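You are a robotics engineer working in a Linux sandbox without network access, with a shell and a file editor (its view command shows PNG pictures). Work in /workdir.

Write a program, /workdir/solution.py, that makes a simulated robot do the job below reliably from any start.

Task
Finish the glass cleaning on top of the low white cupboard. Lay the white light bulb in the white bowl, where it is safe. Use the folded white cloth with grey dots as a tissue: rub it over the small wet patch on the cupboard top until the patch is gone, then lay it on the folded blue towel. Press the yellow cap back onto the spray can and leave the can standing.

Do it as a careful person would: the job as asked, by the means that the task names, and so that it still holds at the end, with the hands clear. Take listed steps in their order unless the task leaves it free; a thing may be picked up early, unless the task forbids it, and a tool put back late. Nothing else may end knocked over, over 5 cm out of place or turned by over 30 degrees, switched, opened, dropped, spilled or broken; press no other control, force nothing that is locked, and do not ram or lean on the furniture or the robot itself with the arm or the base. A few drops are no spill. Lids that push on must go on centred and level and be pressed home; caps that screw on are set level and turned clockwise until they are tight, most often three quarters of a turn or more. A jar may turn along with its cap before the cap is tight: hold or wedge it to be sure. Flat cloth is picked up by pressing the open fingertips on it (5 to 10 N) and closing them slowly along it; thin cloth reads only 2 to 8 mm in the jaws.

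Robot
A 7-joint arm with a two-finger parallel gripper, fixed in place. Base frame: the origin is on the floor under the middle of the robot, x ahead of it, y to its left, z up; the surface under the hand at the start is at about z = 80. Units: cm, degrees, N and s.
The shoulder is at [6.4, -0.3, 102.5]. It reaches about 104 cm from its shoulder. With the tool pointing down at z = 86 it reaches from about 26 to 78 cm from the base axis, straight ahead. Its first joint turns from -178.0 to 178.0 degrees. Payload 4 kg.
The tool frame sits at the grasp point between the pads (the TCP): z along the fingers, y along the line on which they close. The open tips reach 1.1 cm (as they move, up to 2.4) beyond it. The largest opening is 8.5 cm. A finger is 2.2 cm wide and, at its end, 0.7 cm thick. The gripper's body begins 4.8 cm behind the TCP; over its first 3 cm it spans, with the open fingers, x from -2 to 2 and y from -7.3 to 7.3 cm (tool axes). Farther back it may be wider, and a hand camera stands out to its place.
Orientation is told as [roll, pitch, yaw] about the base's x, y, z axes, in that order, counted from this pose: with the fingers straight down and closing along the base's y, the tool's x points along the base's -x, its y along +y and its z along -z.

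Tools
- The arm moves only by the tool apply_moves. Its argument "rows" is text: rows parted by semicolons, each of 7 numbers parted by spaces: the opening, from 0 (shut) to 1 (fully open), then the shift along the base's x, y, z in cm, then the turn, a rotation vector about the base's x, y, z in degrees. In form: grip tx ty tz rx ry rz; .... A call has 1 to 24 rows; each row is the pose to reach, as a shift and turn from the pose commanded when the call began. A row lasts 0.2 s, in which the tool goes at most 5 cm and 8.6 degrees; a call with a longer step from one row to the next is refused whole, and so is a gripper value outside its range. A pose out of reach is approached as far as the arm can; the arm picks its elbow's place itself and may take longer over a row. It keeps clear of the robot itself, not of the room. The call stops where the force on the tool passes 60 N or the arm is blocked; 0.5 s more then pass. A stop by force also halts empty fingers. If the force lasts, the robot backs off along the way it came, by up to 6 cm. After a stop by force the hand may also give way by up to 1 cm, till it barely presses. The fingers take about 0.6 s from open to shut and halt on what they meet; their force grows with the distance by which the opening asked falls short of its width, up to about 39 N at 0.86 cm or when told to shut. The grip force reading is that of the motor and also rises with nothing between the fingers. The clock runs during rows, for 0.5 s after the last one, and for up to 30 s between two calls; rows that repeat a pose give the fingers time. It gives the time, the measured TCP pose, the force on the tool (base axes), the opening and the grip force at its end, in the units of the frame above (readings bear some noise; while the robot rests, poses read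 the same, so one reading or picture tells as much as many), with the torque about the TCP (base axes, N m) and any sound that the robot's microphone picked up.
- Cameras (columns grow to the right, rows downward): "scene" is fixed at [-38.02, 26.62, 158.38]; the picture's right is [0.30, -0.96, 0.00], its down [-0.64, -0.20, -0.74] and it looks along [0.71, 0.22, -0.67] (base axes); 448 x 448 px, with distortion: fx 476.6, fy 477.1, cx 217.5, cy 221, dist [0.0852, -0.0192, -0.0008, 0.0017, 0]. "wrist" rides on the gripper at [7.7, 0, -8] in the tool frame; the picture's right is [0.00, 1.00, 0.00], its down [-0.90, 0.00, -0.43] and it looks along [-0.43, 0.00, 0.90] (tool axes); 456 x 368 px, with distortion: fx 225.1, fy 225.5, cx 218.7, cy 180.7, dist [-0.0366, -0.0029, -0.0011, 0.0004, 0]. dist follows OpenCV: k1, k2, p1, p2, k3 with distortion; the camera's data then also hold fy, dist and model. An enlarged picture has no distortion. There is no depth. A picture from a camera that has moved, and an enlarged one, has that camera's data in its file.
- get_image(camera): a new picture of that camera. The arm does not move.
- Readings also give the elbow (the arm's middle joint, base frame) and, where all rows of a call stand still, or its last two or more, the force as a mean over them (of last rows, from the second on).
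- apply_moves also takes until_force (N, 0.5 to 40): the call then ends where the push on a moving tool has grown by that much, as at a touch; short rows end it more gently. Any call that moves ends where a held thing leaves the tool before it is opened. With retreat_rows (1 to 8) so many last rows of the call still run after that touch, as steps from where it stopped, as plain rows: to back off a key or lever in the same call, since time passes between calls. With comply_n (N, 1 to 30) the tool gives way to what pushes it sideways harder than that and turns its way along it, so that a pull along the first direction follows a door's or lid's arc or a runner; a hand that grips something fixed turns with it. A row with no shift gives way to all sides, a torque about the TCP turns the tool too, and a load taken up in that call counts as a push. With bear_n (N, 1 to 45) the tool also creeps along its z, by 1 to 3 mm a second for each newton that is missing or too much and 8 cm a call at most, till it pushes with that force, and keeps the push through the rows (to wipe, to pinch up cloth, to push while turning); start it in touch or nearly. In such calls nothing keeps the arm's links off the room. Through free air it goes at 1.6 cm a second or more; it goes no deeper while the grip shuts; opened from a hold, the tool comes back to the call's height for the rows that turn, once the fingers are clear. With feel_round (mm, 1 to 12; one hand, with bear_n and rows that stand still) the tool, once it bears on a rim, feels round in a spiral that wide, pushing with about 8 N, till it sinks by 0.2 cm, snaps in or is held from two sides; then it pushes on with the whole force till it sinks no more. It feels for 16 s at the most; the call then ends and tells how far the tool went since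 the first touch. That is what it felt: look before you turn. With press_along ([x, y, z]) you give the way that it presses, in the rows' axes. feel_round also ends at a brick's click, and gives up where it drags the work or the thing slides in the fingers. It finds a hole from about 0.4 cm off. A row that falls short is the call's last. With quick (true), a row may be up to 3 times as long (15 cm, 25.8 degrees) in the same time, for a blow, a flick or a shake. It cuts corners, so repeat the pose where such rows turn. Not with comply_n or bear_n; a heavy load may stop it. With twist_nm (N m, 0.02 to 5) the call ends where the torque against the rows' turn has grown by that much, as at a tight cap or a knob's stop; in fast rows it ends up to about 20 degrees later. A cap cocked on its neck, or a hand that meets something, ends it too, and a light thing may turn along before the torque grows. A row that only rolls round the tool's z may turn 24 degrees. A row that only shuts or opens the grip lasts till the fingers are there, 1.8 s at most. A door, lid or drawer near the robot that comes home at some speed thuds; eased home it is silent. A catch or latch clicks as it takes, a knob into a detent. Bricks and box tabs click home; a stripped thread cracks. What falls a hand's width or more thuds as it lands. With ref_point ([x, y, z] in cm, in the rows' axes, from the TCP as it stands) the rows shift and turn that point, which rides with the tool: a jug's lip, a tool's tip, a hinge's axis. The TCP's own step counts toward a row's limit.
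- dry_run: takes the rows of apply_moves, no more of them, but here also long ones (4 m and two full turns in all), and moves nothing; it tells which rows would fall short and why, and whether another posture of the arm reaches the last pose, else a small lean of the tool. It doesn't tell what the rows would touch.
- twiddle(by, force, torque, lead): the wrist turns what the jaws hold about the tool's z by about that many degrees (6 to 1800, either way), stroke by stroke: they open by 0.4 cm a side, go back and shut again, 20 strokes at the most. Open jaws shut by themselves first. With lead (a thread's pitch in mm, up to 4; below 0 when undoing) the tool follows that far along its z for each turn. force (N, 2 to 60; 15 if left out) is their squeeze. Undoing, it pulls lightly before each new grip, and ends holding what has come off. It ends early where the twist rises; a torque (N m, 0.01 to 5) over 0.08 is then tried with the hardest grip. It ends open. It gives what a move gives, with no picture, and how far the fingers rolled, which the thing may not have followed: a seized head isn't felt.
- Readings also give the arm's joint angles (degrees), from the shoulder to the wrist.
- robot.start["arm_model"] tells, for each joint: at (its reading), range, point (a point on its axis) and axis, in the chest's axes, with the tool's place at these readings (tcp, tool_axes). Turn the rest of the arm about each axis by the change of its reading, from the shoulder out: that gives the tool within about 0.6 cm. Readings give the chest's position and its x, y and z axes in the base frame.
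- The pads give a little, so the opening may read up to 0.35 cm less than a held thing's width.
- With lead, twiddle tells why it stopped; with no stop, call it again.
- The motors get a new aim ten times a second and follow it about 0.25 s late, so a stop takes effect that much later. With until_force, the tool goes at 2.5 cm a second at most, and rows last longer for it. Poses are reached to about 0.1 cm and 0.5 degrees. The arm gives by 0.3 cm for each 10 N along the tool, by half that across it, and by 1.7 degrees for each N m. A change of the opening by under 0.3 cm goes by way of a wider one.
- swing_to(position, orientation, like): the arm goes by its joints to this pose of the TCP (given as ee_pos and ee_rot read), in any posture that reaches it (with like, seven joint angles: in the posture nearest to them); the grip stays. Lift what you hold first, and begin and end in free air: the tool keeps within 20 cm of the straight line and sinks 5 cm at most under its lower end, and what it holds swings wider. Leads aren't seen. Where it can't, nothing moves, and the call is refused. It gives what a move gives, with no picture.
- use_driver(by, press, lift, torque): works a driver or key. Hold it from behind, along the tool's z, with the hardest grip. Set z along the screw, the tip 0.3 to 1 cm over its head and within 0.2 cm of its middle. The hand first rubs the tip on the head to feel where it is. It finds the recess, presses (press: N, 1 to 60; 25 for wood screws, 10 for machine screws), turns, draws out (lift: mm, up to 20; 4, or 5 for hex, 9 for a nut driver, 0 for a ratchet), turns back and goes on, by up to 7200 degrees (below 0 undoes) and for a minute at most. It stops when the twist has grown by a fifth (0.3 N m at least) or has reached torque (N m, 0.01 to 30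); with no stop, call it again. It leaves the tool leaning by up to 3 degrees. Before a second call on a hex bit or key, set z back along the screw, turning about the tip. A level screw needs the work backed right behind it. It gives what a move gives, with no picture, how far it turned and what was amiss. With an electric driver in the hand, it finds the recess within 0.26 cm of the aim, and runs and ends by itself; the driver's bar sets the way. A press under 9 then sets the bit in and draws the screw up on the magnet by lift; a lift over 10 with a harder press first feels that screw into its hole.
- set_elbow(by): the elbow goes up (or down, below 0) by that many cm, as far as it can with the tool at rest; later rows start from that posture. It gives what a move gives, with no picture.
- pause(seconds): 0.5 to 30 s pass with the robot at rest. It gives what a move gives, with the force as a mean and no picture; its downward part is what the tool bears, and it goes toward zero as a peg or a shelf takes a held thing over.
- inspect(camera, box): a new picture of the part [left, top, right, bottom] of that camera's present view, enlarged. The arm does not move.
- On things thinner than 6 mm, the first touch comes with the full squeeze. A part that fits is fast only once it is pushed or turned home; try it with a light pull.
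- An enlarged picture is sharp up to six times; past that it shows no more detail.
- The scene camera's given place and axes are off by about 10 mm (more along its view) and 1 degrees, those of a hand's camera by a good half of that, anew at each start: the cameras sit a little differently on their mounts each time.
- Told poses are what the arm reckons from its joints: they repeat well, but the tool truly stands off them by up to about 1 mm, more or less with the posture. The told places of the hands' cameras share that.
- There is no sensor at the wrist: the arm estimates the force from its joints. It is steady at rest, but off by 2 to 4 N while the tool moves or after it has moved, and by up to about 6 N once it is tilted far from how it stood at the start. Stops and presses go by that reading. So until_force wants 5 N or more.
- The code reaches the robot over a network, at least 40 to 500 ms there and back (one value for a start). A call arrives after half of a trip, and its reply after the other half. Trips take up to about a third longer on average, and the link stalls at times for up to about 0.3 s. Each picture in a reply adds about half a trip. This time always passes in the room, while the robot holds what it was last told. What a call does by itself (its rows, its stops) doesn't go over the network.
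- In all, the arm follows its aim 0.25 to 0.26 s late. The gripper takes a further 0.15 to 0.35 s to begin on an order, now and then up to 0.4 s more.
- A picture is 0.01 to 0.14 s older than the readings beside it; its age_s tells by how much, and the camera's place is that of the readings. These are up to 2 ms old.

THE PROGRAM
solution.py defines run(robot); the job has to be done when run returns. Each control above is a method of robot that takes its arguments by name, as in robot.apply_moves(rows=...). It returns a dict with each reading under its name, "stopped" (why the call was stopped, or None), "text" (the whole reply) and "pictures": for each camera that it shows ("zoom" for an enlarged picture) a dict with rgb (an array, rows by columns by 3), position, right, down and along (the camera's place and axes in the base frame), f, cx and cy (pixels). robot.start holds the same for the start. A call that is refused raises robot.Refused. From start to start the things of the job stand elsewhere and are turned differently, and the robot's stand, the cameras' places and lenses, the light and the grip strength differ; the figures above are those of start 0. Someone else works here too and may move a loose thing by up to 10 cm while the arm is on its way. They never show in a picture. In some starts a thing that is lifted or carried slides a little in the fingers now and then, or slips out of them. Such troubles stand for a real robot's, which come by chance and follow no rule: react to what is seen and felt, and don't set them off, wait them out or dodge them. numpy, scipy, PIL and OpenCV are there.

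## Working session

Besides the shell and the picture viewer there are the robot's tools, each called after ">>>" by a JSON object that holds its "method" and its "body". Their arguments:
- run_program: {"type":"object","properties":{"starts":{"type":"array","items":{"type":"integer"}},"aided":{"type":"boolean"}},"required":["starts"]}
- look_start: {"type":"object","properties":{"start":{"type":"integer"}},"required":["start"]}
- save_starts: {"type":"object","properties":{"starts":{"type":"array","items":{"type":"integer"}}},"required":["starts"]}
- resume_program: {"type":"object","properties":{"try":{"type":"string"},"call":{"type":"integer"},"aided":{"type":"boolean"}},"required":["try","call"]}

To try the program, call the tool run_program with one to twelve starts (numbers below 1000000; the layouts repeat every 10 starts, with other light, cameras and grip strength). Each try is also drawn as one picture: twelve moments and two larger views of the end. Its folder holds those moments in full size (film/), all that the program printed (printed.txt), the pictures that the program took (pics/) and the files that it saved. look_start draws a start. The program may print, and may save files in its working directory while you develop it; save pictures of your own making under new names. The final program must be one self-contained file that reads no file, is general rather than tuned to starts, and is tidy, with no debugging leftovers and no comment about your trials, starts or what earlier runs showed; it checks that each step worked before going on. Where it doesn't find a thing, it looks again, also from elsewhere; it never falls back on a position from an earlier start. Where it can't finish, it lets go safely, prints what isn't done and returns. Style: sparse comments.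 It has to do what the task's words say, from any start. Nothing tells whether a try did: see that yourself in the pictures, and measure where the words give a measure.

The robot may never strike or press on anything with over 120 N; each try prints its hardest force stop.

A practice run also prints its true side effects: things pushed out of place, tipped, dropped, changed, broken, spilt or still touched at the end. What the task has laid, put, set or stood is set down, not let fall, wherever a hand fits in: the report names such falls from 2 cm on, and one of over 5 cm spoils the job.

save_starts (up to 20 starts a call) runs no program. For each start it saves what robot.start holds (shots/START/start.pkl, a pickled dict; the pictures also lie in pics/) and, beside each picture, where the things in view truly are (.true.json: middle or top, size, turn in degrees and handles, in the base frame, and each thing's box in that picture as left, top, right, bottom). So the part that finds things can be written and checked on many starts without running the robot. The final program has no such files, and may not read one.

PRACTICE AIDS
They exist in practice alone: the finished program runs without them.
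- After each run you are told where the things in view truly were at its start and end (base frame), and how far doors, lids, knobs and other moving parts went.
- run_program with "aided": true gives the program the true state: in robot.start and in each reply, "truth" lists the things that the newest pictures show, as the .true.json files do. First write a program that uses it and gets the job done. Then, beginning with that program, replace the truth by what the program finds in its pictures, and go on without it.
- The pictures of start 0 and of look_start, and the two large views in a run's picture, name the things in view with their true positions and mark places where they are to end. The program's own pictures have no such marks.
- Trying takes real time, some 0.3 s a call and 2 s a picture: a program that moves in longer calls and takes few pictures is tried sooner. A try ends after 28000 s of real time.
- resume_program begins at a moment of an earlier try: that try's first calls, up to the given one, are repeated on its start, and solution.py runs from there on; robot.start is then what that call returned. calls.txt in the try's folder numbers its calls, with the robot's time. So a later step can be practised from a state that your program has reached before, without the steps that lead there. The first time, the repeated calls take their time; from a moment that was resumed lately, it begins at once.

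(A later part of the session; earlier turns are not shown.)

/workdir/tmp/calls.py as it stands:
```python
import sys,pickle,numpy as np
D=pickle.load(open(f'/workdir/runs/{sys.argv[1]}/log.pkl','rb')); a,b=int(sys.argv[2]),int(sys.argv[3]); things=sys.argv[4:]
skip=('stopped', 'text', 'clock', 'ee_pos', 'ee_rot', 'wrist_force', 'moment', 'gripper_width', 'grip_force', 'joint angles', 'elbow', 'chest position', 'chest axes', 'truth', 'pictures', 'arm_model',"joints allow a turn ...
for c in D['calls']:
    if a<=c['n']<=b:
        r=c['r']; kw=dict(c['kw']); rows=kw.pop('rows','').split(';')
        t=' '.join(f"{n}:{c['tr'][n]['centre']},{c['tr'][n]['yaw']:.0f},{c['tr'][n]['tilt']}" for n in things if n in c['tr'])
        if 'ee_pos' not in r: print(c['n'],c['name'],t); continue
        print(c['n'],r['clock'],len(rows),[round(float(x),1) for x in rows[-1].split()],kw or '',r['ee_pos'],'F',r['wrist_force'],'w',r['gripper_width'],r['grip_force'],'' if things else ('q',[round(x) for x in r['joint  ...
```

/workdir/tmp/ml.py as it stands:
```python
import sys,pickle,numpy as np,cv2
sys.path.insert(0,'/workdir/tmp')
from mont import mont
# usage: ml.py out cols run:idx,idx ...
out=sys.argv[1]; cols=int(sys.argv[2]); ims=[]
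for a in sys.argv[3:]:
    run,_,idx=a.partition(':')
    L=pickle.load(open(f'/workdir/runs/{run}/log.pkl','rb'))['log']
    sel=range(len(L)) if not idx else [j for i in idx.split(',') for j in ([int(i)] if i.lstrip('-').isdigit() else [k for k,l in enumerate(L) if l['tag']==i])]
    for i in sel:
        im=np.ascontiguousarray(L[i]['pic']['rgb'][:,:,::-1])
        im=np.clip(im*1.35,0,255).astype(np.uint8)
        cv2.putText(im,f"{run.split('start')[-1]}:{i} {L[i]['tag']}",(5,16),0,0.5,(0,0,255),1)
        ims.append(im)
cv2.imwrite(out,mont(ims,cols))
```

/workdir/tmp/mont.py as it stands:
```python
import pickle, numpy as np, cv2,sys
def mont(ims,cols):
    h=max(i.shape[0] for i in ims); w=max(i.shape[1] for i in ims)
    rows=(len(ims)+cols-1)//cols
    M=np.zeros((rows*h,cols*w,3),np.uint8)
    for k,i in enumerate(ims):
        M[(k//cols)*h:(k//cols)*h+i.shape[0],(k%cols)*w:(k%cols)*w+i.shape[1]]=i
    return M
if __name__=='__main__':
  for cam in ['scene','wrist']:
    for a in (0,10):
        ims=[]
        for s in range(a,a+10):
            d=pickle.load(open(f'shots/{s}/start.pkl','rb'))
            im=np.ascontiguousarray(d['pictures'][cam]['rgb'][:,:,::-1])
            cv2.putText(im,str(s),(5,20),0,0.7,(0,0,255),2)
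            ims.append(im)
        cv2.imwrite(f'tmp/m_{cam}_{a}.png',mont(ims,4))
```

View /workdir/tmp/a.png

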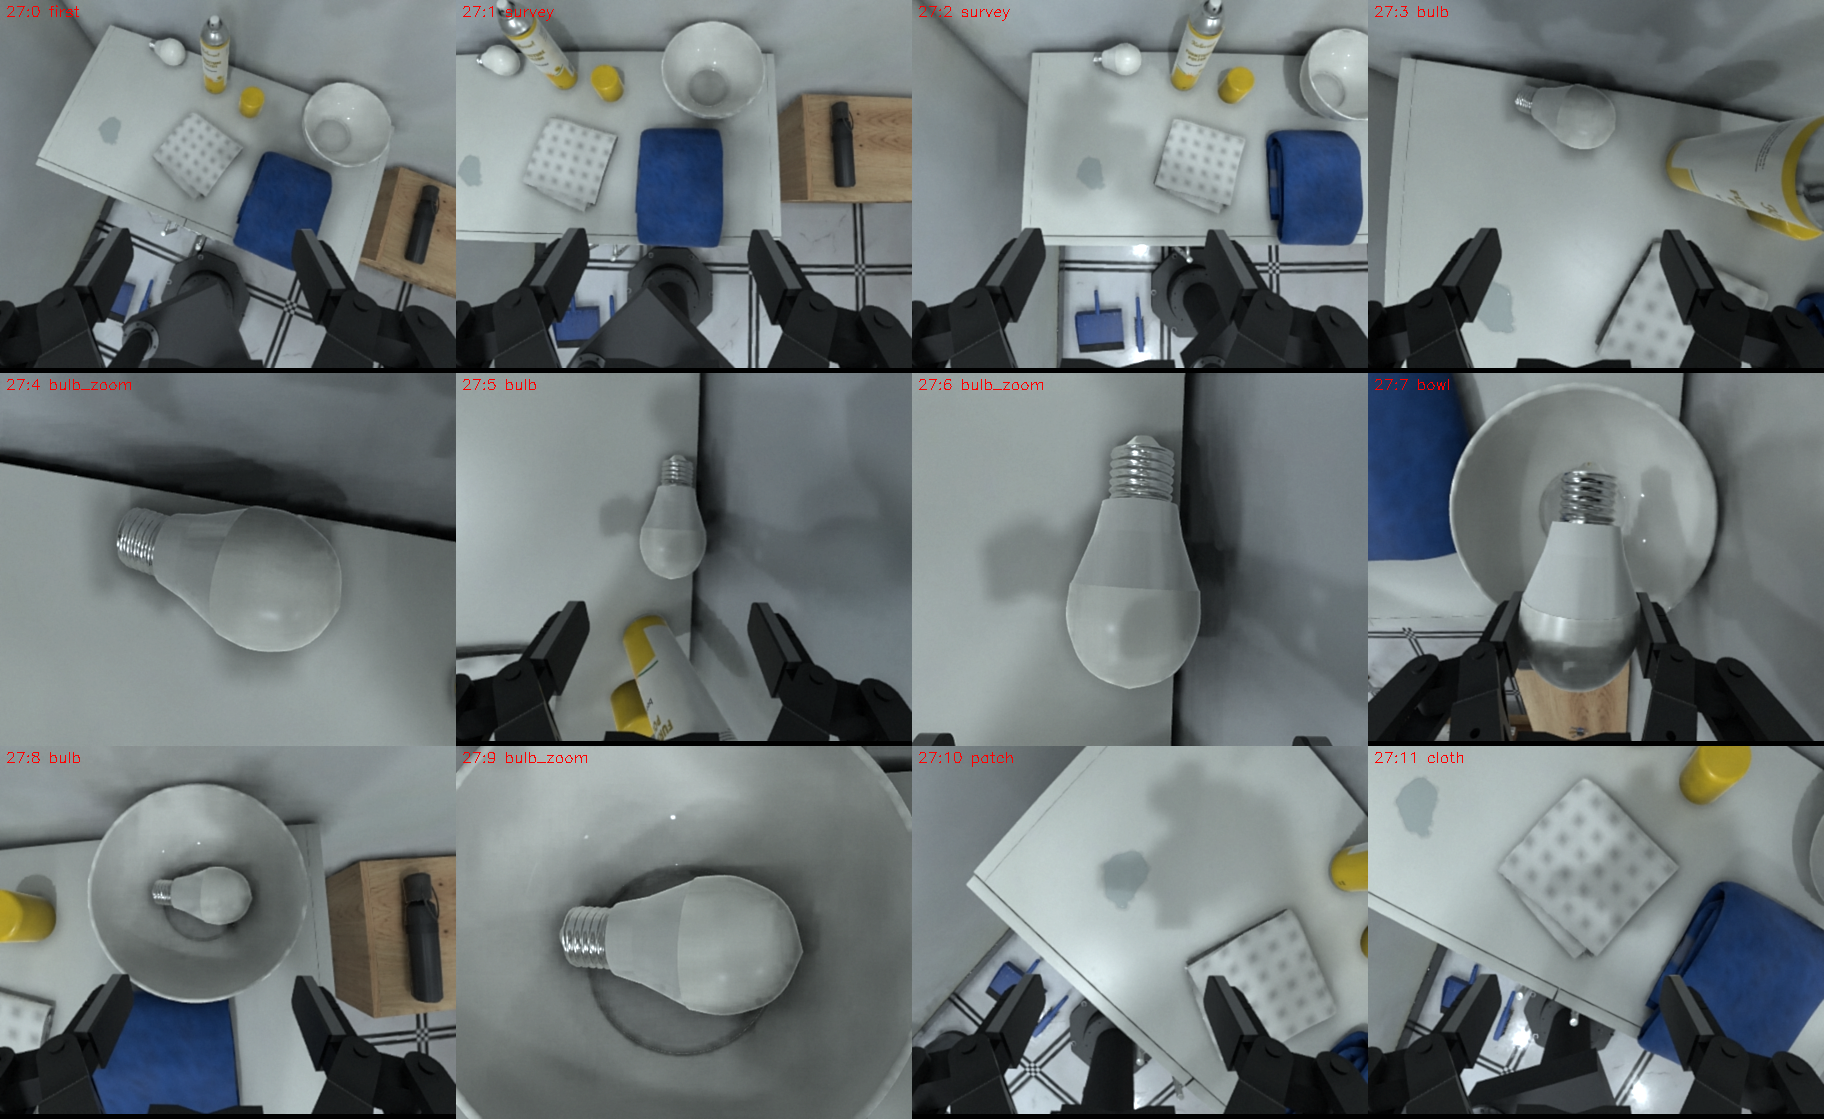

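```bash
cd /workdir && python3 tmp/ml.py tmp/a.png 4 014_start27:12,13,14,17,18,19,20,21,22,24,26,28,29,30,31; python3 tmp/calls.py 014_start29 1 75 | cut -c1-330
```

```text
1 4.5 19 [1.0, 0.0, 0.0, 1.6, 0.0, -0.0, 129.0]  [37.06, -6.27, 116.01] F [1.8, 1.5, 1.9] w 8.52 0.1 ('q', [-126, -6, -104, 84, -6, 95, -29])   
2 7.9 12 [1.0, 5.2, 17.5, 5.0, -10.8, -35.6, 65.4]  [42.18, 11.31, 121.01] F [1.6, 0.6, -0.5] w 8.52 0.0 ('q', [-100, 21, -140, 98, 28, 66, -25])   
3 get_image 
4 10.5 5 [1.0, 0.5, -13.3, -5.9, -0.4, 3.0, -16.6]  [42.74, -2.04, 115.11] F [1.2, 0.7, 2.2] w 8.52 0.2 ('q', [-110, 26, -133, 107, 34, 63, -30])   
5 get_image 
6 14.2 11 [1.0, -0.0, 36.0, 0.0, -0.2, 0.1, -0.0]  [42.74, 34.04, 115.16] F [-0.5, 0.5, 2.4] w 8.52 0.1 ('q', [-99, -13, -147, 82, 18, 66, -55])   
7 get_image 
8 18.1 11 [1.0, 27.9, 13.8, -20.9, -1.2, 4.0, 36.2]  [70.66, 47.74, 94.21] F [0.5, 2.5, 1.3] w 8.52 0.0 ('q', [-136, -58, -149, 42, -33, 58, 15])   
9 get_image 
10 inspect 
11 21.1 3 [1.0, 0.9, 0.8, -3.0, 4.1, -5.6, -0.2]  [71.57, 48.62, 91.28] F [-0.6, 2.0, 0.8] w 8.52 0.1 ('q', [-134, -56, -152, 54, -37, 40, 21])   
12 get_image 
13 inspect 
14 23.8 4 [1.0, 2.8, 1.9, -4.9, -0.1, 0.0, 0.2]  [74.29, 50.55, 86.35] F [0.2, 2.5, 1.4] w 8.52 0.0 ('q', [-136, -65, -151, 45, -38, 41, 19])   
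15 26.6 10 [1.0, 1.9, 1.4, -3.3, 0.1, -0.1, 0.3] {'until_force': 8.0} [75.9, 51.67, 83.51] F [-1.4, -0.7, -0.5] w 8.52 0.2 ('q', [-138, -70, -150, 37, -39, 43, 17]) stopped in row 10: the force on the tool chan  
16 27.9 2 [1.0, 0.0, 0.0, 0.0, 0.0, 0.0, 0.0]  [75.89, 51.68, 83.51] F [-1.1, -0.3, -0.4] w 8.52 0.8 ('q', [-138, -70, -150, 37, -39, 43, 17])   
17 30.1 7 [1.0, -2.8, -2.0, 10.9, 0.0, 0.0, 0.0]  [73.18, 49.74, 94.5] F [-0.6, 1.6, 1.6] w 8.52 0.1 ('q', [-135, -59, -147, 44, -39, 50, 18])   
18 32.9 9 [1.0, -27.0, -13.4, 3.3, -9.3, 11.5, 5.1]  [46.13, 36.32, 97.9] F [1.3, 3.1, 1.2] w 8.52 0.1 ('q', [-115, -26, -142, 95, -26, 46, 24])   
19 get_image 
20 35.6 6 [1.0, -3.1, -17.1, -0.1, -0.0, 0.2, -14.9]  [43.07, 19.18, 97.85] F [0.4, 2.2, 0.0] w 8.52 0.1 ('q', [-115, -10, -132, 116, -17, 39, 19])   
21 get_image 
22 38.6 7 [0.7, 7.2, 1.0, -10.9, -3.6, 19.7, -32.0]  [50.38, 20.11, 86.91] F [1.1, 1.2, 1.4] w 5.64 0.1 ('q', [-131, -42, -134, 92, -33, 60, 1])   
23 40.3 4 [0.7, -0.1, 0.0, -2.6, 0.0, 0.1, -0.0]  [50.27, 20.18, 84.37] F [-0.9, 1.3, 1.9] w 5.6 0.1 ('q', [-131, -44, -135, 94, -36, 57, 2])   
24 42.3 6 [0.7, 0.0, 0.0, 0.0, 0.0, 0.0, 0.0] {'bear_n': 8.0, 'press_along': [0, 0, -1]} [50.25, 20.2, 83.89] F [-1.6, 0.4, 7.5] w 5.64 1.0 ('q', [-131, -44, -135, 94, -36, 57, 3])   
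25 47.0 19 [0.7, 1.1, 11.2, 0.0, 0.0, 0.0, 0.0] {'bear_n': 8.0, 'press_along': [0, 0, -1]} [51.39, 31.28, 83.88] F [0.7, -2.1, 7.5] w 5.68 1.4 ('q', [-124, -52, -134, 79, -38, 65, -11])   
26 51.5 18 [0.7, 1.0, 10.8, 0.0, 0.0, 0.0, 0.0] {'bear_n': 8.0, 'press_along': [0, 0, -1]} [52.5, 41.94, 83.85] F [-0.4, -1.4, 7.4] w 5.72 3.1 ('q', [-122, -60, -133, 59, -40, 76, -24])   
27 53.0 3 [0.7, 0.0, 0.0, 4.0, 0.0, 0.0, 0.0]  [52.37, 42.17, 87.42] F [-0.6, -0.6, -0.4] w 5.6 0.1 ('q', [-122, -58, -132, 56, -40, 80, -25])   
28 55.7 9 [1.0, -6.5, -7.6, 10.4, 6.1, -19.6, 45.6]  [45.81, 34.58, 97.84] F [-0.1, 1.3, 0.6] w 8.52 0.1 ('q', [-109, -26, -133, 97, -30, 47, 28])   
29 get_image 
30 59.0 9 [0.7, 6.1, 0.6, -10.9, -6.2, 19.7, -44.6]  [51.94, 35.22, 86.94] F [-1.9, 1.9, 0.6] w 5.6 0.0 ('q', [-122, -53, -132, 71, -38, 73, -15])   
31 60.7 4 [0.7, -0.0, -0.0, -2.6, -0.0, -0.1, -0.2]  [51.96, 35.23, 84.36] F [-0.2, 0.2, 0.3] w 5.6 0.0 ('q', [-122, -55, -132, 72, -40, 70, -14])   
32 62.8 6 [0.7, 0.0, 0.0, 0.0, 0.0, 0.0, 0.0] {'bear_n': 8.0, 'press_along': [0, 0, -1]} [51.98, 35.25, 83.9] F [-1.6, -0.3, 9.4] w 5.64 0.7 ('q', [-122, -55, -132, 72, -40, 70, -14])   
33 66.0 12 [0.7, 0.6, 6.8, 0.0, 0.0, 0.0, 0.0] {'bear_n': 8.0, 'press_along': [0, 0, -1]} [52.68, 41.82, 83.84] F [-1.2, -1.9, 10.5] w 5.68 2.2 ('q', [-122, -61, -132, 58, -42, 76, -23])   
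34 67.5 3 [0.7, 0.0, 0.0, 4.0, 0.0, 0.0, 0.0]  [52.59, 41.98, 87.27] F [-0.1, 0.1, -0.5] w 5.6 0.0 ('q', [-122, -58, -131, 56, -41, 80, -24])   
35 70.4 9 [1.0, -6.5, -6.2, 10.6, 6.4, -19.6, 45.8]  [45.99, 35.8, 97.91] F [-0.5, 1.4, 0.6] w 8.52 0.0 ('q', [-109, -27, -133, 96, -32, 48, 28])   
36 get_image 
37 73.7 8 [0.7, 6.4, 3.3, -11.0, -6.9, 19.4, -43.2]  [52.35, 39.08, 86.86] F [0.5, 1.5, 1.5] w 5.6 0.0 ('q', [-121, -56, -130, 63, -40, 76, -17])   
38 75.3 4 [0.7, 0.0, 0.0, -2.5, 0.0, 0.1, 0.1]  [52.43, 39.15, 84.38] F [-1.8, 1.7, 0.6] w 5.6 0.0 ('q', [-122, -58, -131, 64, -42, 75, -16])   
39 77.4 6 [0.7, 0.0, 0.0, 0.0, 0.0, 0.0, 0.0] {'bear_n': 8.0, 'press_along': [0, 0, -1]} [52.48, 39.19, 83.86] F [-2.4, 0.4, 8.0] w 5.64 1.2 ('q', [-121, -59, -131, 64, -42, 74, -16])   
40 79.2 5 [0.7, 0.1, 2.9, 0.0, 0.0, 0.0, 0.0] {'bear_n': 8.0, 'press_along': [0, 0, -1]} [52.67, 41.9, 83.85] F [-0.9, -2.5, 5.4] w 5.68 1.4 ('q', [-121, -61, -131, 58, -43, 77, -20])   
41 80.7 3 [0.7, 0.0, 0.0, 4.0, 0.0, 0.0, 0.0]  [52.58, 42.06, 87.35] F [-0.4, 1.2, 0.8] w 5.6 0.1 ('q', [-121, -59, -130, 56, -42, 81, -21])   
42 83.4 8 [1.0, -6.5, -5.9, 10.5, 7.0, -19.6, 43.3]  [46.06, 36.12, 97.87] F [-0.7, 0.6, -1.3] w 8.52 0.1 ('q', [-108, -28, -131, 95, -34, 49, 30])   
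43 get_image 
44 86.5 8 [0.7, 6.5, 4.5, -10.9, -7.3, 19.2, -41.1]  [52.69, 40.64, 87.02] F [-1.3, 0.8, 0.2] w 5.6 0.0 ('q', [-121, -58, -130, 59, -42, 79, -16])   
45 88.2 4 [0.7, -0.1, -0.0, -2.7, -0.1, -0.0, -0.0]  [52.54, 40.49, 84.3] F [-0.5, 1.1, 1.9] w 5.6 0.1 ('q', [-121, -59, -130, 62, -43, 76, -15])   
46 90.2 6 [0.7, 0.0, 0.0, 0.0, 0.0, 0.0, 0.0] {'bear_n': 8.0, 'press_along': [0, 0, -1]} [52.54, 40.51, 83.86] F [-1.9, -0.5, 7.4] w 5.64 1.0 ('q', [-121, -60, -130, 62, -43, 75, -15])   
47 95.9 24 [0.7, 0.0, 0.0, 0.0, 0.0, 0.0, 0.0] {'bear_n': 8.0, 'press_along': [0, 0, -1]} [52.55, 40.78, 83.82] F [-1.0, 4.9, 6.3] w 5.68 1.3 ('q', [-120, -61, -127, 62, -46, 76, -13])   
48 101.6 24 [0.7, -0.0, -0.3, 0.0, 0.0, 0.0, 0.0] {'bear_n': 8.0, 'press_along': [0, 0, -1]} [52.67, 40.0, 83.87] F [1.3, -2.7, 5.1] w 5.68 1.8 ('q', [-119, -62, -124, 62, -48, 78, -12])   
49 103.0 3 [0.7, 0.0, 0.0, 4.0, 0.0, 0.0, 0.0]  [52.53, 40.25, 87.48] F [0.0, 1.8, 1.1] w 5.6 0.0 ('q', [-119, -59, -123, 60, -47, 81, -14])   
50 105.6 8 [1.0, -6.4, -5.2, 10.4, 7.0, -19.1, 40.2]  [46.09, 35.1, 97.78] F [0.1, 1.6, 0.3] w 8.52 0.0 ('q', [-103, -30, -122, 96, -40, 52, 35])   
51 get_image 
52 110.0 14 [0.7, 8.4, 9.2, -10.8, 0.1, 21.9, -81.4]  [54.48, 44.16, 86.91] F [-1.0, -2.0, 1.9] w 5.6 0.0 ('q', [-122, -66, -117, 46, -54, 89, -60])   
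53 111.7 4 [0.7, -0.0, 0.1, -2.6, -0.1, -0.2, -0.1]  [54.48, 44.35, 84.38] F [1.0, 0.0, 2.4] w 5.6 0.1 ('q', [-121, -68, -118, 48, -55, 86, -59])   
54 113.7 6 [0.7, 0.0, 0.0, 0.0, 0.0, 0.0, 0.0] {'bear_n': 8.0, 'press_along': [0, 0, -1]} [54.52, 44.39, 83.88] F [-3.0, -0.1, 7.4] w 5.64 1.4 ('q', [-121, -68, -118, 48, -56, 86, -59])   
55 117.8 16 [0.7, -6.4, -7.1, 0.0, 0.0, 0.0, 0.0] {'bear_n': 8.0, 'press_along': [0, 0, -1]} [48.31, 37.42, 83.86] F [4.0, 2.0, 7.5] w 5.68 2.1 ('q', [-111, -60, -114, 77, -55, 76, -45])   
56 121.8 16 [0.7, -6.5, -7.3, 0.0, 0.0, 0.0, 0.0] {'bear_n': 8.0, 'press_along': [0, 0, -1]} [41.87, 30.14, 83.86] F [2.3, 3.7, 7.4] w 5.72 3.2 ('q', [-104, -54, -111, 98, -55, 68, -33])   
57 123.1 3 [0.7, 0.0, 0.0, 4.0, 0.0, 0.0, 0.0]  [41.51, 29.86, 84.38] F [-1.1, 1.4, 0.5] w 5.6 0.1 ('q', [-104, -53, -110, 98, -54, 69, -33]) stopped in row 2: the held thing left the too  
58 127.1 13 [1.0, -5.2, -4.0, 13.5, -0.4, -21.9, 80.4]  [36.23, 25.74, 97.83] F [-0.3, 1.4, 0.8] w 8.52 0.0 ('q', [-84, -11, -112, 119, -21, 39, 24])   
59 get_image 
60 131.2 13 [0.7, 9.9, 9.3, -10.9, 0.2, 22.0, -79.8]  [46.19, 35.11, 86.9] F [1.5, -0.4, 2.3] w 5.6 0.1 ('q', [-110, -54, -116, 82, -49, 75, -44])   
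61 132.9 4 [0.7, -0.0, -0.1, -2.5, -0.3, -0.3, -0.1]  [46.24, 35.07, 84.42] F [-0.5, 1.0, 1.3] w 5.6 0.1 ('q', [-110, -56, -117, 83, -51, 72, -43])   
62 135.0 6 [0.7, 0.0, 0.0, 0.0, 0.0, 0.0, 0.0] {'bear_n': 8.0, 'press_along': [0, 0, -1]} [46.19, 35.07, 83.89] F [-1.0, 0.0, 7.8] w 5.64 1.6 ('q', [-110, -56, -117, 83, -51, 72, -43])   
63 138.2 12 [0.7, -4.4, -5.1, 0.0, 0.0, 0.0, 0.0] {'bear_n': 8.0, 'press_along': [0, 0, -1]} [41.91, 30.13, 83.9] F [2.9, 4.4, 9.0] w 5.68 1.8 ('q', [-105, -52, -115, 98, -52, 65, -35])   
64 139.7 3 [0.7, 0.0, 0.0, 4.0, 0.0, 0.0, 0.0]  [41.74, 30.01, 87.5] F [-0.8, 1.2, -1.5] w 5.6 0.2 ('q', [-104, -49, -112, 96, -48, 70, -38])   
65 143.3 13 [1.0, -6.2, -5.0, 10.3, -0.3, -21.6, 79.7]  [35.61, 25.03, 97.79] F [0.8, 0.9, -1.3] w 8.52 0.0 ('q', [-82, -9, -111, 120, -18, 38, 21])   
66 get_image 
67 147.4 13 [0.7, 7.7, 6.9, -10.8, -0.2, 21.8, -76.5]  [43.25, 31.98, 86.99] F [-1.6, 0.7, 2.4] w 5.6 0.0 ('q', [-106, -51, -114, 91, -48, 71, -37])   
68 149.1 4 [0.7, 0.0, -0.0, -2.6, -0.1, -0.3, 0.2]  [43.38, 31.9, 84.34] F [-2.7, 1.3, 0.8] w 5.6 0.0 ('q', [-107, -53, -116, 93, -51, 68, -35])   
69 151.2 6 [0.7, 0.0, 0.0, 0.0, 0.0, 0.0, 0.0] {'bear_n': 8.0, 'press_along': [0, 0, -1]} [43.35, 31.93, 83.88] F [-0.8, -1.2, 9.7] w 5.68 2.0 ('q', [-107, -53, -116, 93, -51, 68, -35])   
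70 153.0 5 [0.7, -1.5, -2.0, 0.0, 0.0, 0.0, 0.0] {'bear_n': 8.0, 'press_along': [0, 0, -1]} [41.97, 30.0, 83.88] F [2.4, 3.5, 5.2] w 5.68 1.4 ('q', [-105, -51, -115, 98, -52, 65, -32])   
71 154.5 3 [0.7, 0.0, 0.0, 4.0, 0.0, 0.0, 0.0]  [41.83, 29.88, 87.6] F [-1.4, 0.1, -0.2] w 5.6 0.0 ('q', [-104, -49, -112, 96, -48, 69, -34])   
72 158.1 13 [1.0, -6.5, -5.1, 10.1, 0.1, -21.4, 76.6]  [35.37, 24.8, 97.7] F [-0.3, 2.1, 1.0] w 8.52 0.0 ('q', [-80, -9, -109, 120, -18, 38, 21])   
73 get_image 
74 162.0 12 [0.7, 6.9, 5.9, -10.7, -1.3, 21.2, -70.7]  [42.22, 30.65, 86.92] F [-0.6, 0.4, 1.5] w 5.6 0.0 ('q', [-105, -49, -114, 95, -48, 69, -30])   
75 163.6 4 [0.7, 0.0, 0.0, -2.6, -0.1, 0.1, 0.2]  [42.28, 30.72, 84.39] F [0.7, 1.0, 1.0] w 5.6 0.1 ('q', [-106, -51, -117, 96, -49, 66, -28])   
```

View /workdir/tmp/a.png

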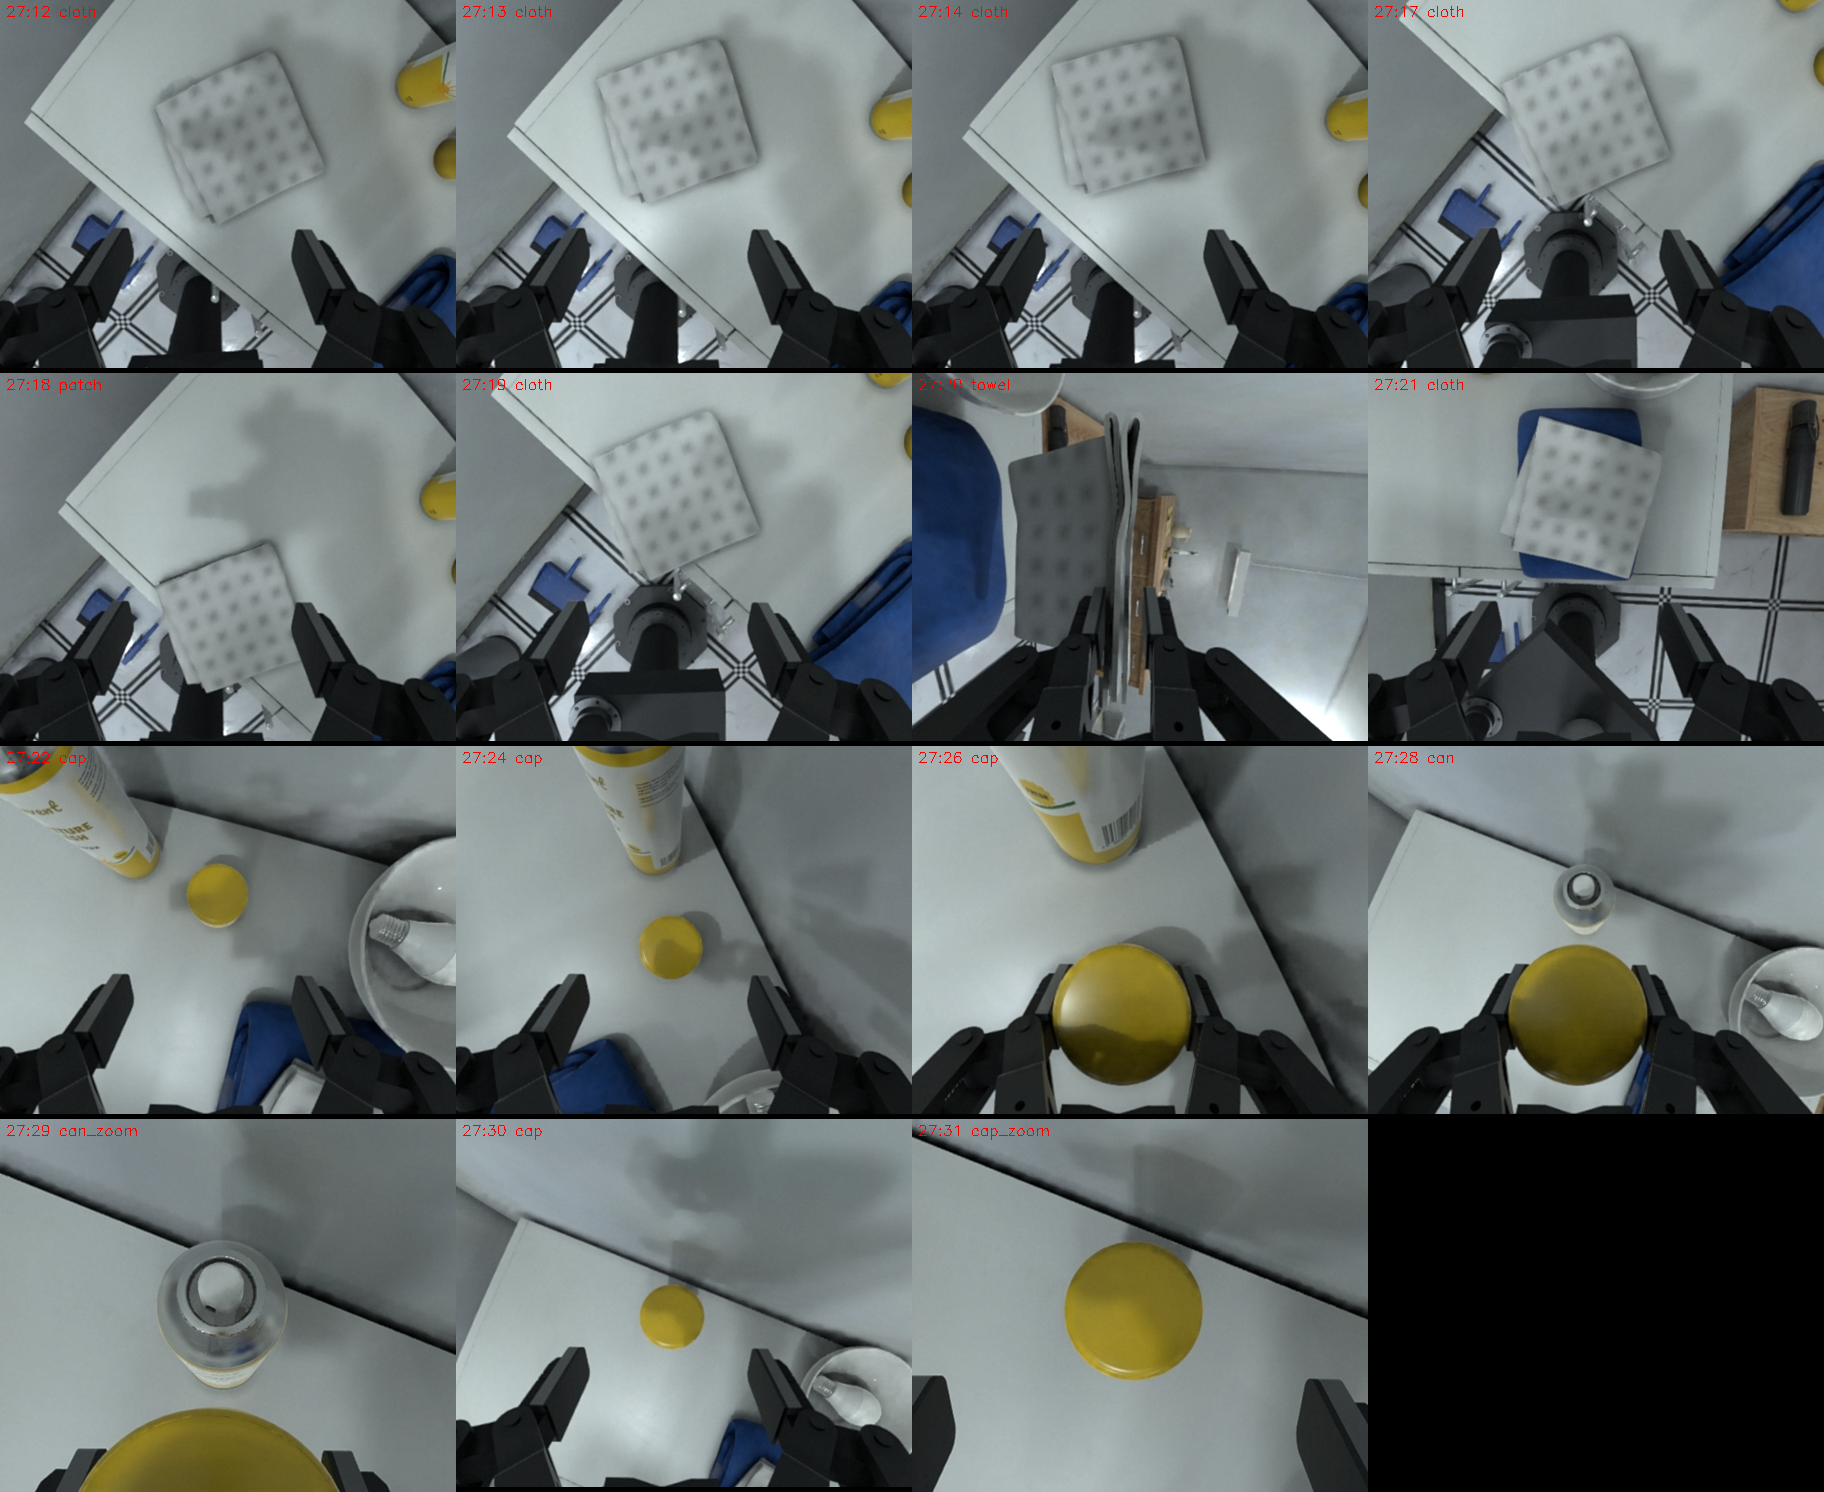

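```bash
cd /workdir && python3 -c "
import pickle,json
for i in range(20):
    s=pickle.load(open(f'shots/{i}/start.pkl','rb'))
    T={t['name']:t for t in json.load(open(f'shots/{i}/pics/000_scene.true.json'))['things']}
    print(i,s['ee_pos'],s['ee_rot'],s['joint angles'],s['elbow'],s['chest position'],'ang',T['folded hand towel']['yaw']+180, T['serving bowl']['centre'], s['pictures']['scene']['position'])
"; python3 tmp/calls.py 014_start20 1 5 | cut -c1-600; python3 tmp/calls.py 014_start29 76 95 | cut -c1-700;  python3 tmp/calls.py 014_start27 1 120 | grep -v "get_image\|inspect" | sed -e 's/.*\(\[[^]]*\] F\).*(.q., \(\[[^]]*\]\)).*/\1 \2/' | head -100
```

```text
0 [24.59, 28.53, 116.69] [0.0, 0.0, 0.0] [56.1, 3.8, -0.7, 80.4, 0.0, 95.8, 123.3] [8.0, 2.0, 144.5] [0.01, -0.01, 102.47] ang 45.0 [52.5, 39.8, 84.0] [-38.02  26.62 158.38]
1 [26.73, 26.49, 113.72] [0.0, 0.0, -0.1] [51.5, 3.0, -0.3, 86.8, 0.0, 90.2, 128.1] [7.81, 1.41, 144.5] [0.0, 0.01, 102.5] ang 45.0 [56.1, 43.4, 84.0] [ 69.91  14.01 166.67]
2 [-11.6, 35.79, 110.59] [-0.1, 0.0, 0.0] [75.7, 19.9, -58.1, 80.9, 16.7, 88.4, 47.3] [10.19, 13.2, 142.19] [-0.01, -0.01, 102.49] ang 45.0 [52.5, 39.8, 84.0] [ 91.24 -43.37 224.78]
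3 [38.24, 25.54, 110.6] [0.0, 0.0, 0.0] [35.5, 13.5, -3.6, 79.9, 0.9, 86.6, 140.9] [14.29, 5.19, 143.41] [0.02, -0.01, 102.49] ang 45.0 [52.5, 46.9, 84.0] [-22.51  60.05 169.34]
4 [34.65, 30.24, 110.56] [0.0, 0.0, 0.0] [47.5, 14.1, 1.4, 79.1, -0.3, 86.8, 133.9] [13.29, 7.21, 143.28] [-0.0, -0.0, 102.46] ang 360.0 [65.3, -4.0, 84.0] [ 49.42 -46.95 151.24]
5 [27.26, 25.92, 112.73] [0.0, 0.0, 0.0] [49.8, 2.9, -0.5, 88.6, 0.0, 88.5, 129.6] [7.79, 1.29, 144.5] [-0.02, -0.0, 102.47] ang 45.0 [56.1, 43.4, 84.0] [ 85.27   8.23 199.77]
6 [34.96, 29.86, 110.62] [0.1, 0.0, 0.1] [45.6, 14.0, -0.1, 79.2, 0.0, 86.8, 134.4] [13.48, 6.89, 143.3] [-0.0, 0.0, 102.48] ang 45.0 [56.1, 43.4, 84.0] [-32.58  47.29 163.08]
7 [29.51, 23.31, 113.79] [0.0, 0.0, 0.0] [44.6, 2.3, 0.0, 87.3, 0.0, 90.4, 135.5] [7.61, 0.8, 144.52] [-0.02, -0.01, 102.46] ang 45.0 [56.1, 43.4, 84.0] [-41.05  32.42 151.67]
8 [35.49, 12.44, 122.57] [0.0, 0.0, 0.0] [17.3, 2.7, -5.8, 70.7, 0.3, 106.6, 157.1] [7.99, 0.11, 144.49] [-0.0, -0.0, 102.48] ang 45.0 [52.5, 39.8, 84.0] [ 57.05  -0.21 163.99]
9 [20.84, 31.34, 110.62] [0.0, 0.0, 0.0] [64.5, 4.6, 0.0, 90.7, 0.0, 84.7, 115.5] [7.9, 2.8, 144.4] [-0.01, -0.01, 102.49] ang 360.0 [70.3, -9.0, 84.0] [ 38.81 -52.04 163.58]
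10 [42.18, 18.22, 110.57] [0.0, 0.1, -0.1] [-3.3, 16.8, -41.4, 80.0, 11.0, 87.4, 142.4] [17.71, -1.41, 142.9] [0.0, -0.02, 102.5] ang 45.0 [52.5, 39.8, 84.0] [-28.74  50.11 169.4 ]
11 [18.69, 32.68, 120.54] [0.1, -0.2, 0.0] [66.3, 6.1, -2.8, 70.8, 0.5, 103.0, 111.0] [8.3, 3.8, 144.29] [-0.0, 0.01, 102.51] ang 45.0 [56.1, 43.4, 84.0] [-42.91  35.45 144.29]
12 [-3.71, 37.44, 110.64] [0.1, 0.0, 0.0] [85.5, 11.4, -23.7, 83.6, 4.6, 85.9, 70.9] [7.21, 8.0, 143.8] [-0.01, -0.01, 102.48] ang 45.0 [52.5, 39.8, 84.0] [ 38.31  -4.35 174.9 ]
13 [-3.62, 37.45, 113.22] [0.0, 0.0, 0.0] [86.2, 11.2, -23.0, 79.1, 4.4, 90.5, 71.2] [7.1, 7.93, 143.79] [0.0, 0.02, 102.49] ang 45.0 [52.5, 46.9, 84.0] [ 52.18  -6.77 155.61]
14 [19.75, 32.03, 120.94] [0.0, 0.0, -0.1] [71.6, 5.8, 5.9, 70.3, -0.6, 103.9, 114.1] [7.9, 3.89, 144.29] [-0.0, -0.0, 102.48] ang 360.0 [65.3, -4.0, 84.0] [ 41.44 -51.64 144.39]
15 [11.26, 35.93, 113.29] [0.1, 0.0, 0.1] [81.4, 6.5, -0.1, 83.5, 0.0, 89.8, 98.6] [7.3, 4.7, 144.29] [0.01, -0.01, 102.48] ang 45.0 [56.1, 43.4, 84.0] [ 68.2   -4.63 154.54]
16 [23.28, 29.51, 110.66] [0.0, -0.1, 0.2] [58.9, 3.9, -0.6, 91.3, 0.2, 84.8, 120.6] [7.91, 2.2, 144.5] [-0.01, 0.0, 102.49] ang 45.0 [56.1, 43.4, 84.0] [ 75.81  -6.27 146.92]
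17 [16.92, 33.6, 114.73] [0.0, 0.0, 0.0] [71.1, 5.4, -0.7, 82.3, 0.1, 92.4, 108.2] [7.81, 3.49, 144.41] [0.02, -0.0, 102.47] ang 45.0 [56.1, 43.4, 84.0] [ 60.04  -5.47 165.35]
18 [39.03, 24.29, 113.78] [0.0, 0.0, 0.0] [30.5, 13.5, -7.6, 74.3, 1.7, 92.4, 142.2] [14.61, 4.5, 143.41] [0.0, 0.0, 102.49] ang 45.0 [52.5, 39.8, 84.0] [-49.11  21.31 187.38]
19 [44.11, -13.12, 113.75] [0.0, -0.1, 0.0] [-1.1, 12.3, 23.9, 76.5, -5.0, 92.1, -155.7] [15.19, -0.8, 143.51] [0.0, 0.0, 102.49] ang 360.0 [70.3, -9.0, 84.0] [ 67.3  -54.3  157.16]
1 3.2 9 [1.0, 0.0, 0.0, 1.9, -0.0, -0.0, -57.1]  [-8.36, 36.67, 115.97] F [0.1, -0.1, 0.1] w 8.53 0.0 ('q', [72, 19, -58, 72, 16, 98, -4])   
2 5.6 11 [1.0, 29.1, -1.3, 5.1, 36.2, 3.6, -53.0]  [-2.28, 36.43, 117.03] F [-0.7, 1.3, 0.8] w 8.53 0.0 ('q', [41, 15, -82, 80, 19, 91, -9])  {'out of reach, approached as far as the arm can': "row 3 (row 3: the arm would meet the robot's body; short by 2.7 cm and 6.0 degrees)"} 
76 165.7 6 [0.7, 0.0, 0.0, 0.0, 0.0, 0.0, 0.0] {'bear_n': 8.0, 'press_along': [0, 0, -1]} [42.3, 30.74, 83.9] F [1.0, 1.5, 7.1] w 5.64 0.9 ('q', [-106, -51, -117, 96, -50, 65, -28])   
77 166.9 2 [0.7, -0.4, -0.7, 0.0, 0.0, 0.0, 0.0] {'bear_n': 8.0, 'press_along': [0, 0, -1]} [42.03, 30.2, 83.89] F [1.6, 2.9, 5.9] w 5.68 1.2 ('q', [-106, -50, -117, 98, -50, 64, -27])   
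78 168.4 3 [0.7, 0.0, 0.0, 4.0, 0.0, 0.0, 0.0]  [41.82, 30.02, 87.6] F [-0.4, 1.2, -0.4] w 5.6 0.0 ('q', [-105, -48, -114, 96, -47, 69, -29])   
79 171.8 12 [1.0, -6.5, -5.3, 9.9, 1.2, -21.3, 70.5]  [35.29, 24.71, 97.52] F [-0.3, 1.3, -0.4] w 8.52 0.0 ('q', [-78, -9, -108, 121, -19, 37, 22])   
80 get_image 
81 174.3 5 [1.0, 10.9, 11.6, 0.3, 0.0, 0.3, 2.3]  [46.16, 36.31, 97.75] F [-2.4, -0.4, 2.3] w 8.52 0.0 ('q', [-104, -31, -124, 94, -38, 52, 34])   
82 get_image 
83 176.9 5 [1.0, -10.7, -11.4, -0.2, 0.2, -0.1, -2.3]  [35.38, 24.94, 97.65] F [0.0, 0.7, 1.7] w 8.52 0.1 ('q', [-79, -10, -108, 120, -20, 38, 23])   
84 get_image 
85 182.3 15 [1.0, -8.6, 5.4, -16.4, -49.8, -67.0, 27.2]  [31.44, 28.73, 92.55] F [-0.3, 1.5, 2.0] w 8.52 0.1 ('q', [-86, -17, -155, 130, 59, 33, -65])  {'out of reach, approached as far as the arm can': "row 6 (row 6: the arm would meet the robot's body; short by 0.7 cm and 3.0 degrees)"} 
86 183.6 2 [1.0, 0.0, 0.0, 0.0, 0.0, 0.0, 0.0]  [31.46, 28.7, 92.56] F [-0.6, 1.7, 1.6] w 8.52 0.1 ('q', [-86, -17, -155, 130, 59, 33, -65])   
87 186.3 7 [1.0, -3.7, -0.1, 10.7, 0.0, 0.0, 0.0]  [27.74, 28.61, 103.24] F [-0.3, 1.9, 0.1] w 8.52 0.1 ('q', [-84, -3, -164, 120, 45, 57, -49])   
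88 189.9 12 [1.0, 35.3, -17.9, -9.3, 27.8, 12.4, -36.3]  [63.17, 10.76, 93.9] F [0.1, 1.6, 0.7] w 8.52 0.0 ('q', [-154, -28, -154, 100, -30, 29, 29])   
89 get_image 
90 inspect 
91 192.8 4 [1.0, 4.3, 1.4, -0.7, 0.1, -2.2, -15.0]  [67.45, 12.21, 93.22] F [-1.9, 0.7, 1.5] w 8.52 0.0 ('q', [-141, -37, -139, 93, -32, 30, 9])   
92 get_image 
93 inspect 
94 195.7 5 [1.0, 1.8, -0.1, -7.2, -0.1, 0.2, 0.2]  [69.22, 11.98, 85.95] F [0.0, 1.9, 3.2] w 8.52 0.1 ('q', [-147, -44, -146, 93, -39, 22, 15])   
95 198.2 8 [1.0, 0.8, 0.0, -3.0, 0.2, -0.1, -0.4] {'until_force': 8.0} [70.01, 12.09, 82.95] F [-1.0, 2.2, 1.5] w 8.52 0.1 ('q', [-148, -47, -149, 93, -41, 19, 16])   
[29.83, 22.93, 121.08] F [46, 4, 3, 72, 0, 104, 0]
[21.83, 34.6, 121.04] F [57, -15, -5, 99, -4, 61, 5]
[31.72, 28.82, 115.12] F [47, -12, -2, 106, 2, 54, -5]
[6.11, 54.32, 115.06] F [78, 23, -42, 73, 46, 81, -76]
[23.74, 70.8, 94.86] F [66, 56, -41, 49, 47, 70, -44]
[25.42, 74.54, 92.5] F [68, 63, -46, 42, 61, 71, 33]
[27.22, 76.38, 86.97] F [69, 69, -44, 37, 61, 68, 35]
[28.41, 77.5, 83.5] F [70, 73, -43, 34, 61, 66, 37]
[28.41, 77.5, 83.54] F [70, 73, -43, 34, 61, 66, 37]
[28.12, 77.22, 85.97] F [70, 71, -43, 33, 60, 68, 38]
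[52.62, 43.71, 94.93] F [25, 56, -54, 50, 43, 86, 68]
[57.12, 42.05, 94.8] F [28, 62, -53, 34, 46, 95, 77]
[57.07, 41.96, 87.76] F [25, 65, -52, 44, 45, 85, 74]
[57.1, 42.09, 85.33] F [25, 66, -51, 45, 46, 83, 73]
[57.11, 42.1, 85.37] F [25, 66, -51, 45, 46, 83, 73]
[57.09, 42.1, 94.32] F [28, 63, -53, 34, 45, 95, 77]
[57.09, 42.1, 94.32] F [28, 63, -53, 34, 45, 95, 77]
[51.71, 37.54, 96.1] F [14, 31, -37, 96, 35, 34, -27]
[7.26, 58.34, 97.75] F [60, 36, -49, 86, 38, 53, -28]
[21.36, 43.8, 97.85] F [29, 20, -54, 108, 28, 42, -25]
[26.39, 49.79, 86.93] F [47, 46, -38, 81, 30, 63, -42]
[26.31, 49.83, 84.4] F [48, 48, -37, 83, 31, 60, -43]
[26.33, 49.84, 83.97] F [48, 48, -36, 83, 31, 59, -43]
[17.79, 57.71, 83.98] F [62, 54, -34, 70, 30, 65, -50]
[9.37, 65.29, 83.96] F [76, 62, -32, 50, 29, 75, -53]
[8.95, 65.26, 84.95] F [77, 61, -32, 49, 28, 76, -53]
[10.22, 55.23, 97.33] F [56, 32, -47, 92, 35, 49, -27]
[13.98, 60.85, 86.98] F [69, 54, -32, 61, 26, 72, -50]
[14.13, 60.78, 84.41] F [69, 55, -31, 63, 27, 68, -51]
[14.1, 60.82, 83.97] F [69, 56, -31, 63, 27, 68, -51]
[7.81, 66.89, 84.02] F [80, 63, -29, 44, 27, 77, -52]
[7.48, 66.82, 87.42] F [80, 61, -29, 42, 26, 81, -52]
[7.8, 57.82, 97.82] F [62, 33, -42, 87, 32, 50, -24]
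[8.35, 66.65, 86.88] F [80, 61, -28, 42, 24, 80, -54]
[8.28, 66.65, 84.41] F [79, 62, -27, 45, 25, 77, -54]
[8.24, 66.65, 83.99] F [79, 62, -27, 46, 25, 76, -54]
[7.89, 67.36, 84.0] F [81, 64, -26, 42, 24, 78, -53]
[7.49, 67.33, 83.98] F [81, 64, -25, 42, 23, 77, -53]
[8.29, 66.65, 83.98] F [80, 62, -24, 45, 22, 76, -53]
[7.98, 66.65, 87.34] F [81, 60, -25, 42, 22, 80, -52]
[8.05, 58.05, 97.82] F [64, 32, -38, 87, 28, 49, -21]
[7.51, 70.05, 87.17] F [92, 66, -10, 29, 22, 86, -92]
[7.6, 69.88, 84.52] F [91, 66, -10, 33, 22, 82, -93]
[7.58, 69.92, 84.18] F [91, 66, -10, 33, 22, 81, -93]
[8.51, 61.0, 84.14] F [89, 51, -10, 68, 22, 62, -100]
[8.87, 57.91, 84.22] F [88, 47, -9, 76, 22, 58, -101]
[8.89, 57.89, 88.16] F [88, 44, -10, 74, 21, 63, -100]
[8.77, 44.97, 97.82] F [53, 15, -41, 110, 17, 39, -15]
[8.87, 59.72, 86.94] F [81, 49, -13, 66, 11, 66, -93]
[8.91, 59.58, 84.41] F [81, 50, -13, 68, 11, 63, -93]
[8.9, 59.67, 83.97] F [81, 51, -13, 68, 11, 63, -93]
[9.06, 51.94, 83.94] F [78, 41, -13, 89, 11, 51, -94]
[9.07, 51.64, 85.54] F [78, 40, -13, 88, 10, 53, -93]
[8.64, 43.59, 97.69] F [53, 13, -40, 113, 16, 38, -15]
[8.84, 54.2, 86.89] F [80, 42, -12, 81, 9, 59, -93]
[8.9, 54.13, 84.43] F [79, 44, -13, 82, 11, 56, -93]
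[8.92, 54.16, 83.97] F [79, 44, -13, 82, 11, 55, -93]
[8.97, 51.82, 83.94] F [79, 41, -13, 89, 11, 51, -94]
[9.0, 51.44, 85.02] F [79, 40, -13, 88, 10, 53, -93]
[8.54, 42.99, 97.54] F [53, 12, -40, 114, 16, 38, -14]
[7.26, 58.4, 97.84] F [67, 31, -34, 86, 25, 48, -19]
[8.57, 43.22, 97.67] F [52, 12, -40, 114, 15, 38, -13]
[-2.49, 40.32, 81.3] F [133, 74, -20, 116, 84, 100, -100]
[1.9, 44.67, 81.27] F [126, 72, -15, 118, 93, 97, -99]
[3.23, 46.02, 81.31] F [124, 72, -14, 119, 96, 96, -98]
[3.22, 46.07, 81.47] F [124, 72, -14, 118, 96, 96, -98]
[7.5, 50.29, 101.35] F [108, 40, -23, 124, 100, 94, -70]
[35.93, 33.03, 101.57] F [76, 43, -11, 93, 61, 101, -55]
[30.24, 37.07, 89.62] F [84, 59, -11, 86, 57, 100, -65]
[30.23, 37.11, 88.46] F [84, 60, -10, 86, 57, 99, -67]
[30.22, 37.11, 89.44] F [84, 59, -11, 86, 57, 99, -66]
[23.71, 41.65, 89.39] F [92, 63, -8, 74, 51, 105, -61]
[31.05, 26.31, 103.5] F [40, -4, -6, 116, -1, 48, 2]
[37.35, 52.03, 93.91] F [53, 30, -8, 96, 8, 27, -6]
[41.93, 55.6, 93.25] F [26, 51, -42, 69, 8, 52, 55]
[41.14, 57.3, 85.97] F [28, 57, -40, 71, 9, 44, 55]
[41.05, 57.97, 82.85] F [28, 60, -39, 72, 10, 40, 56]
[41.02, 57.92, 82.87] F [28, 60, -40, 72, 10, 40, 56]
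[41.07, 57.94, 84.92] F [28, 58, -40, 71, 10, 43, 56]
[32.82, 60.76, 104.33] F [58, 30, -14, 76, 11, 45, -7]
[35.69, 67.07, 103.63] F [60, 40, -14, 59, 12, 51, -6]
[35.71, 67.11, 101.8] F [60, 41, -13, 62, 12, 48, -6]
[35.69, 67.15, 99.37] F [60, 42, -13, 64, 12, 45, -7]
[35.7, 67.16, 99.24] F [60, 41, -13, 65, 12, 44, -7]
[35.66, 67.12, 99.91] F [60, 41, -13, 63, 12, 46, -7]
[35.66, 67.15, 99.99] F [60, 41, -13, 63, 12, 46, -7]
[34.47, 64.42, 109.19] F [59, 35, -14, 58, 11, 58, -5]
```

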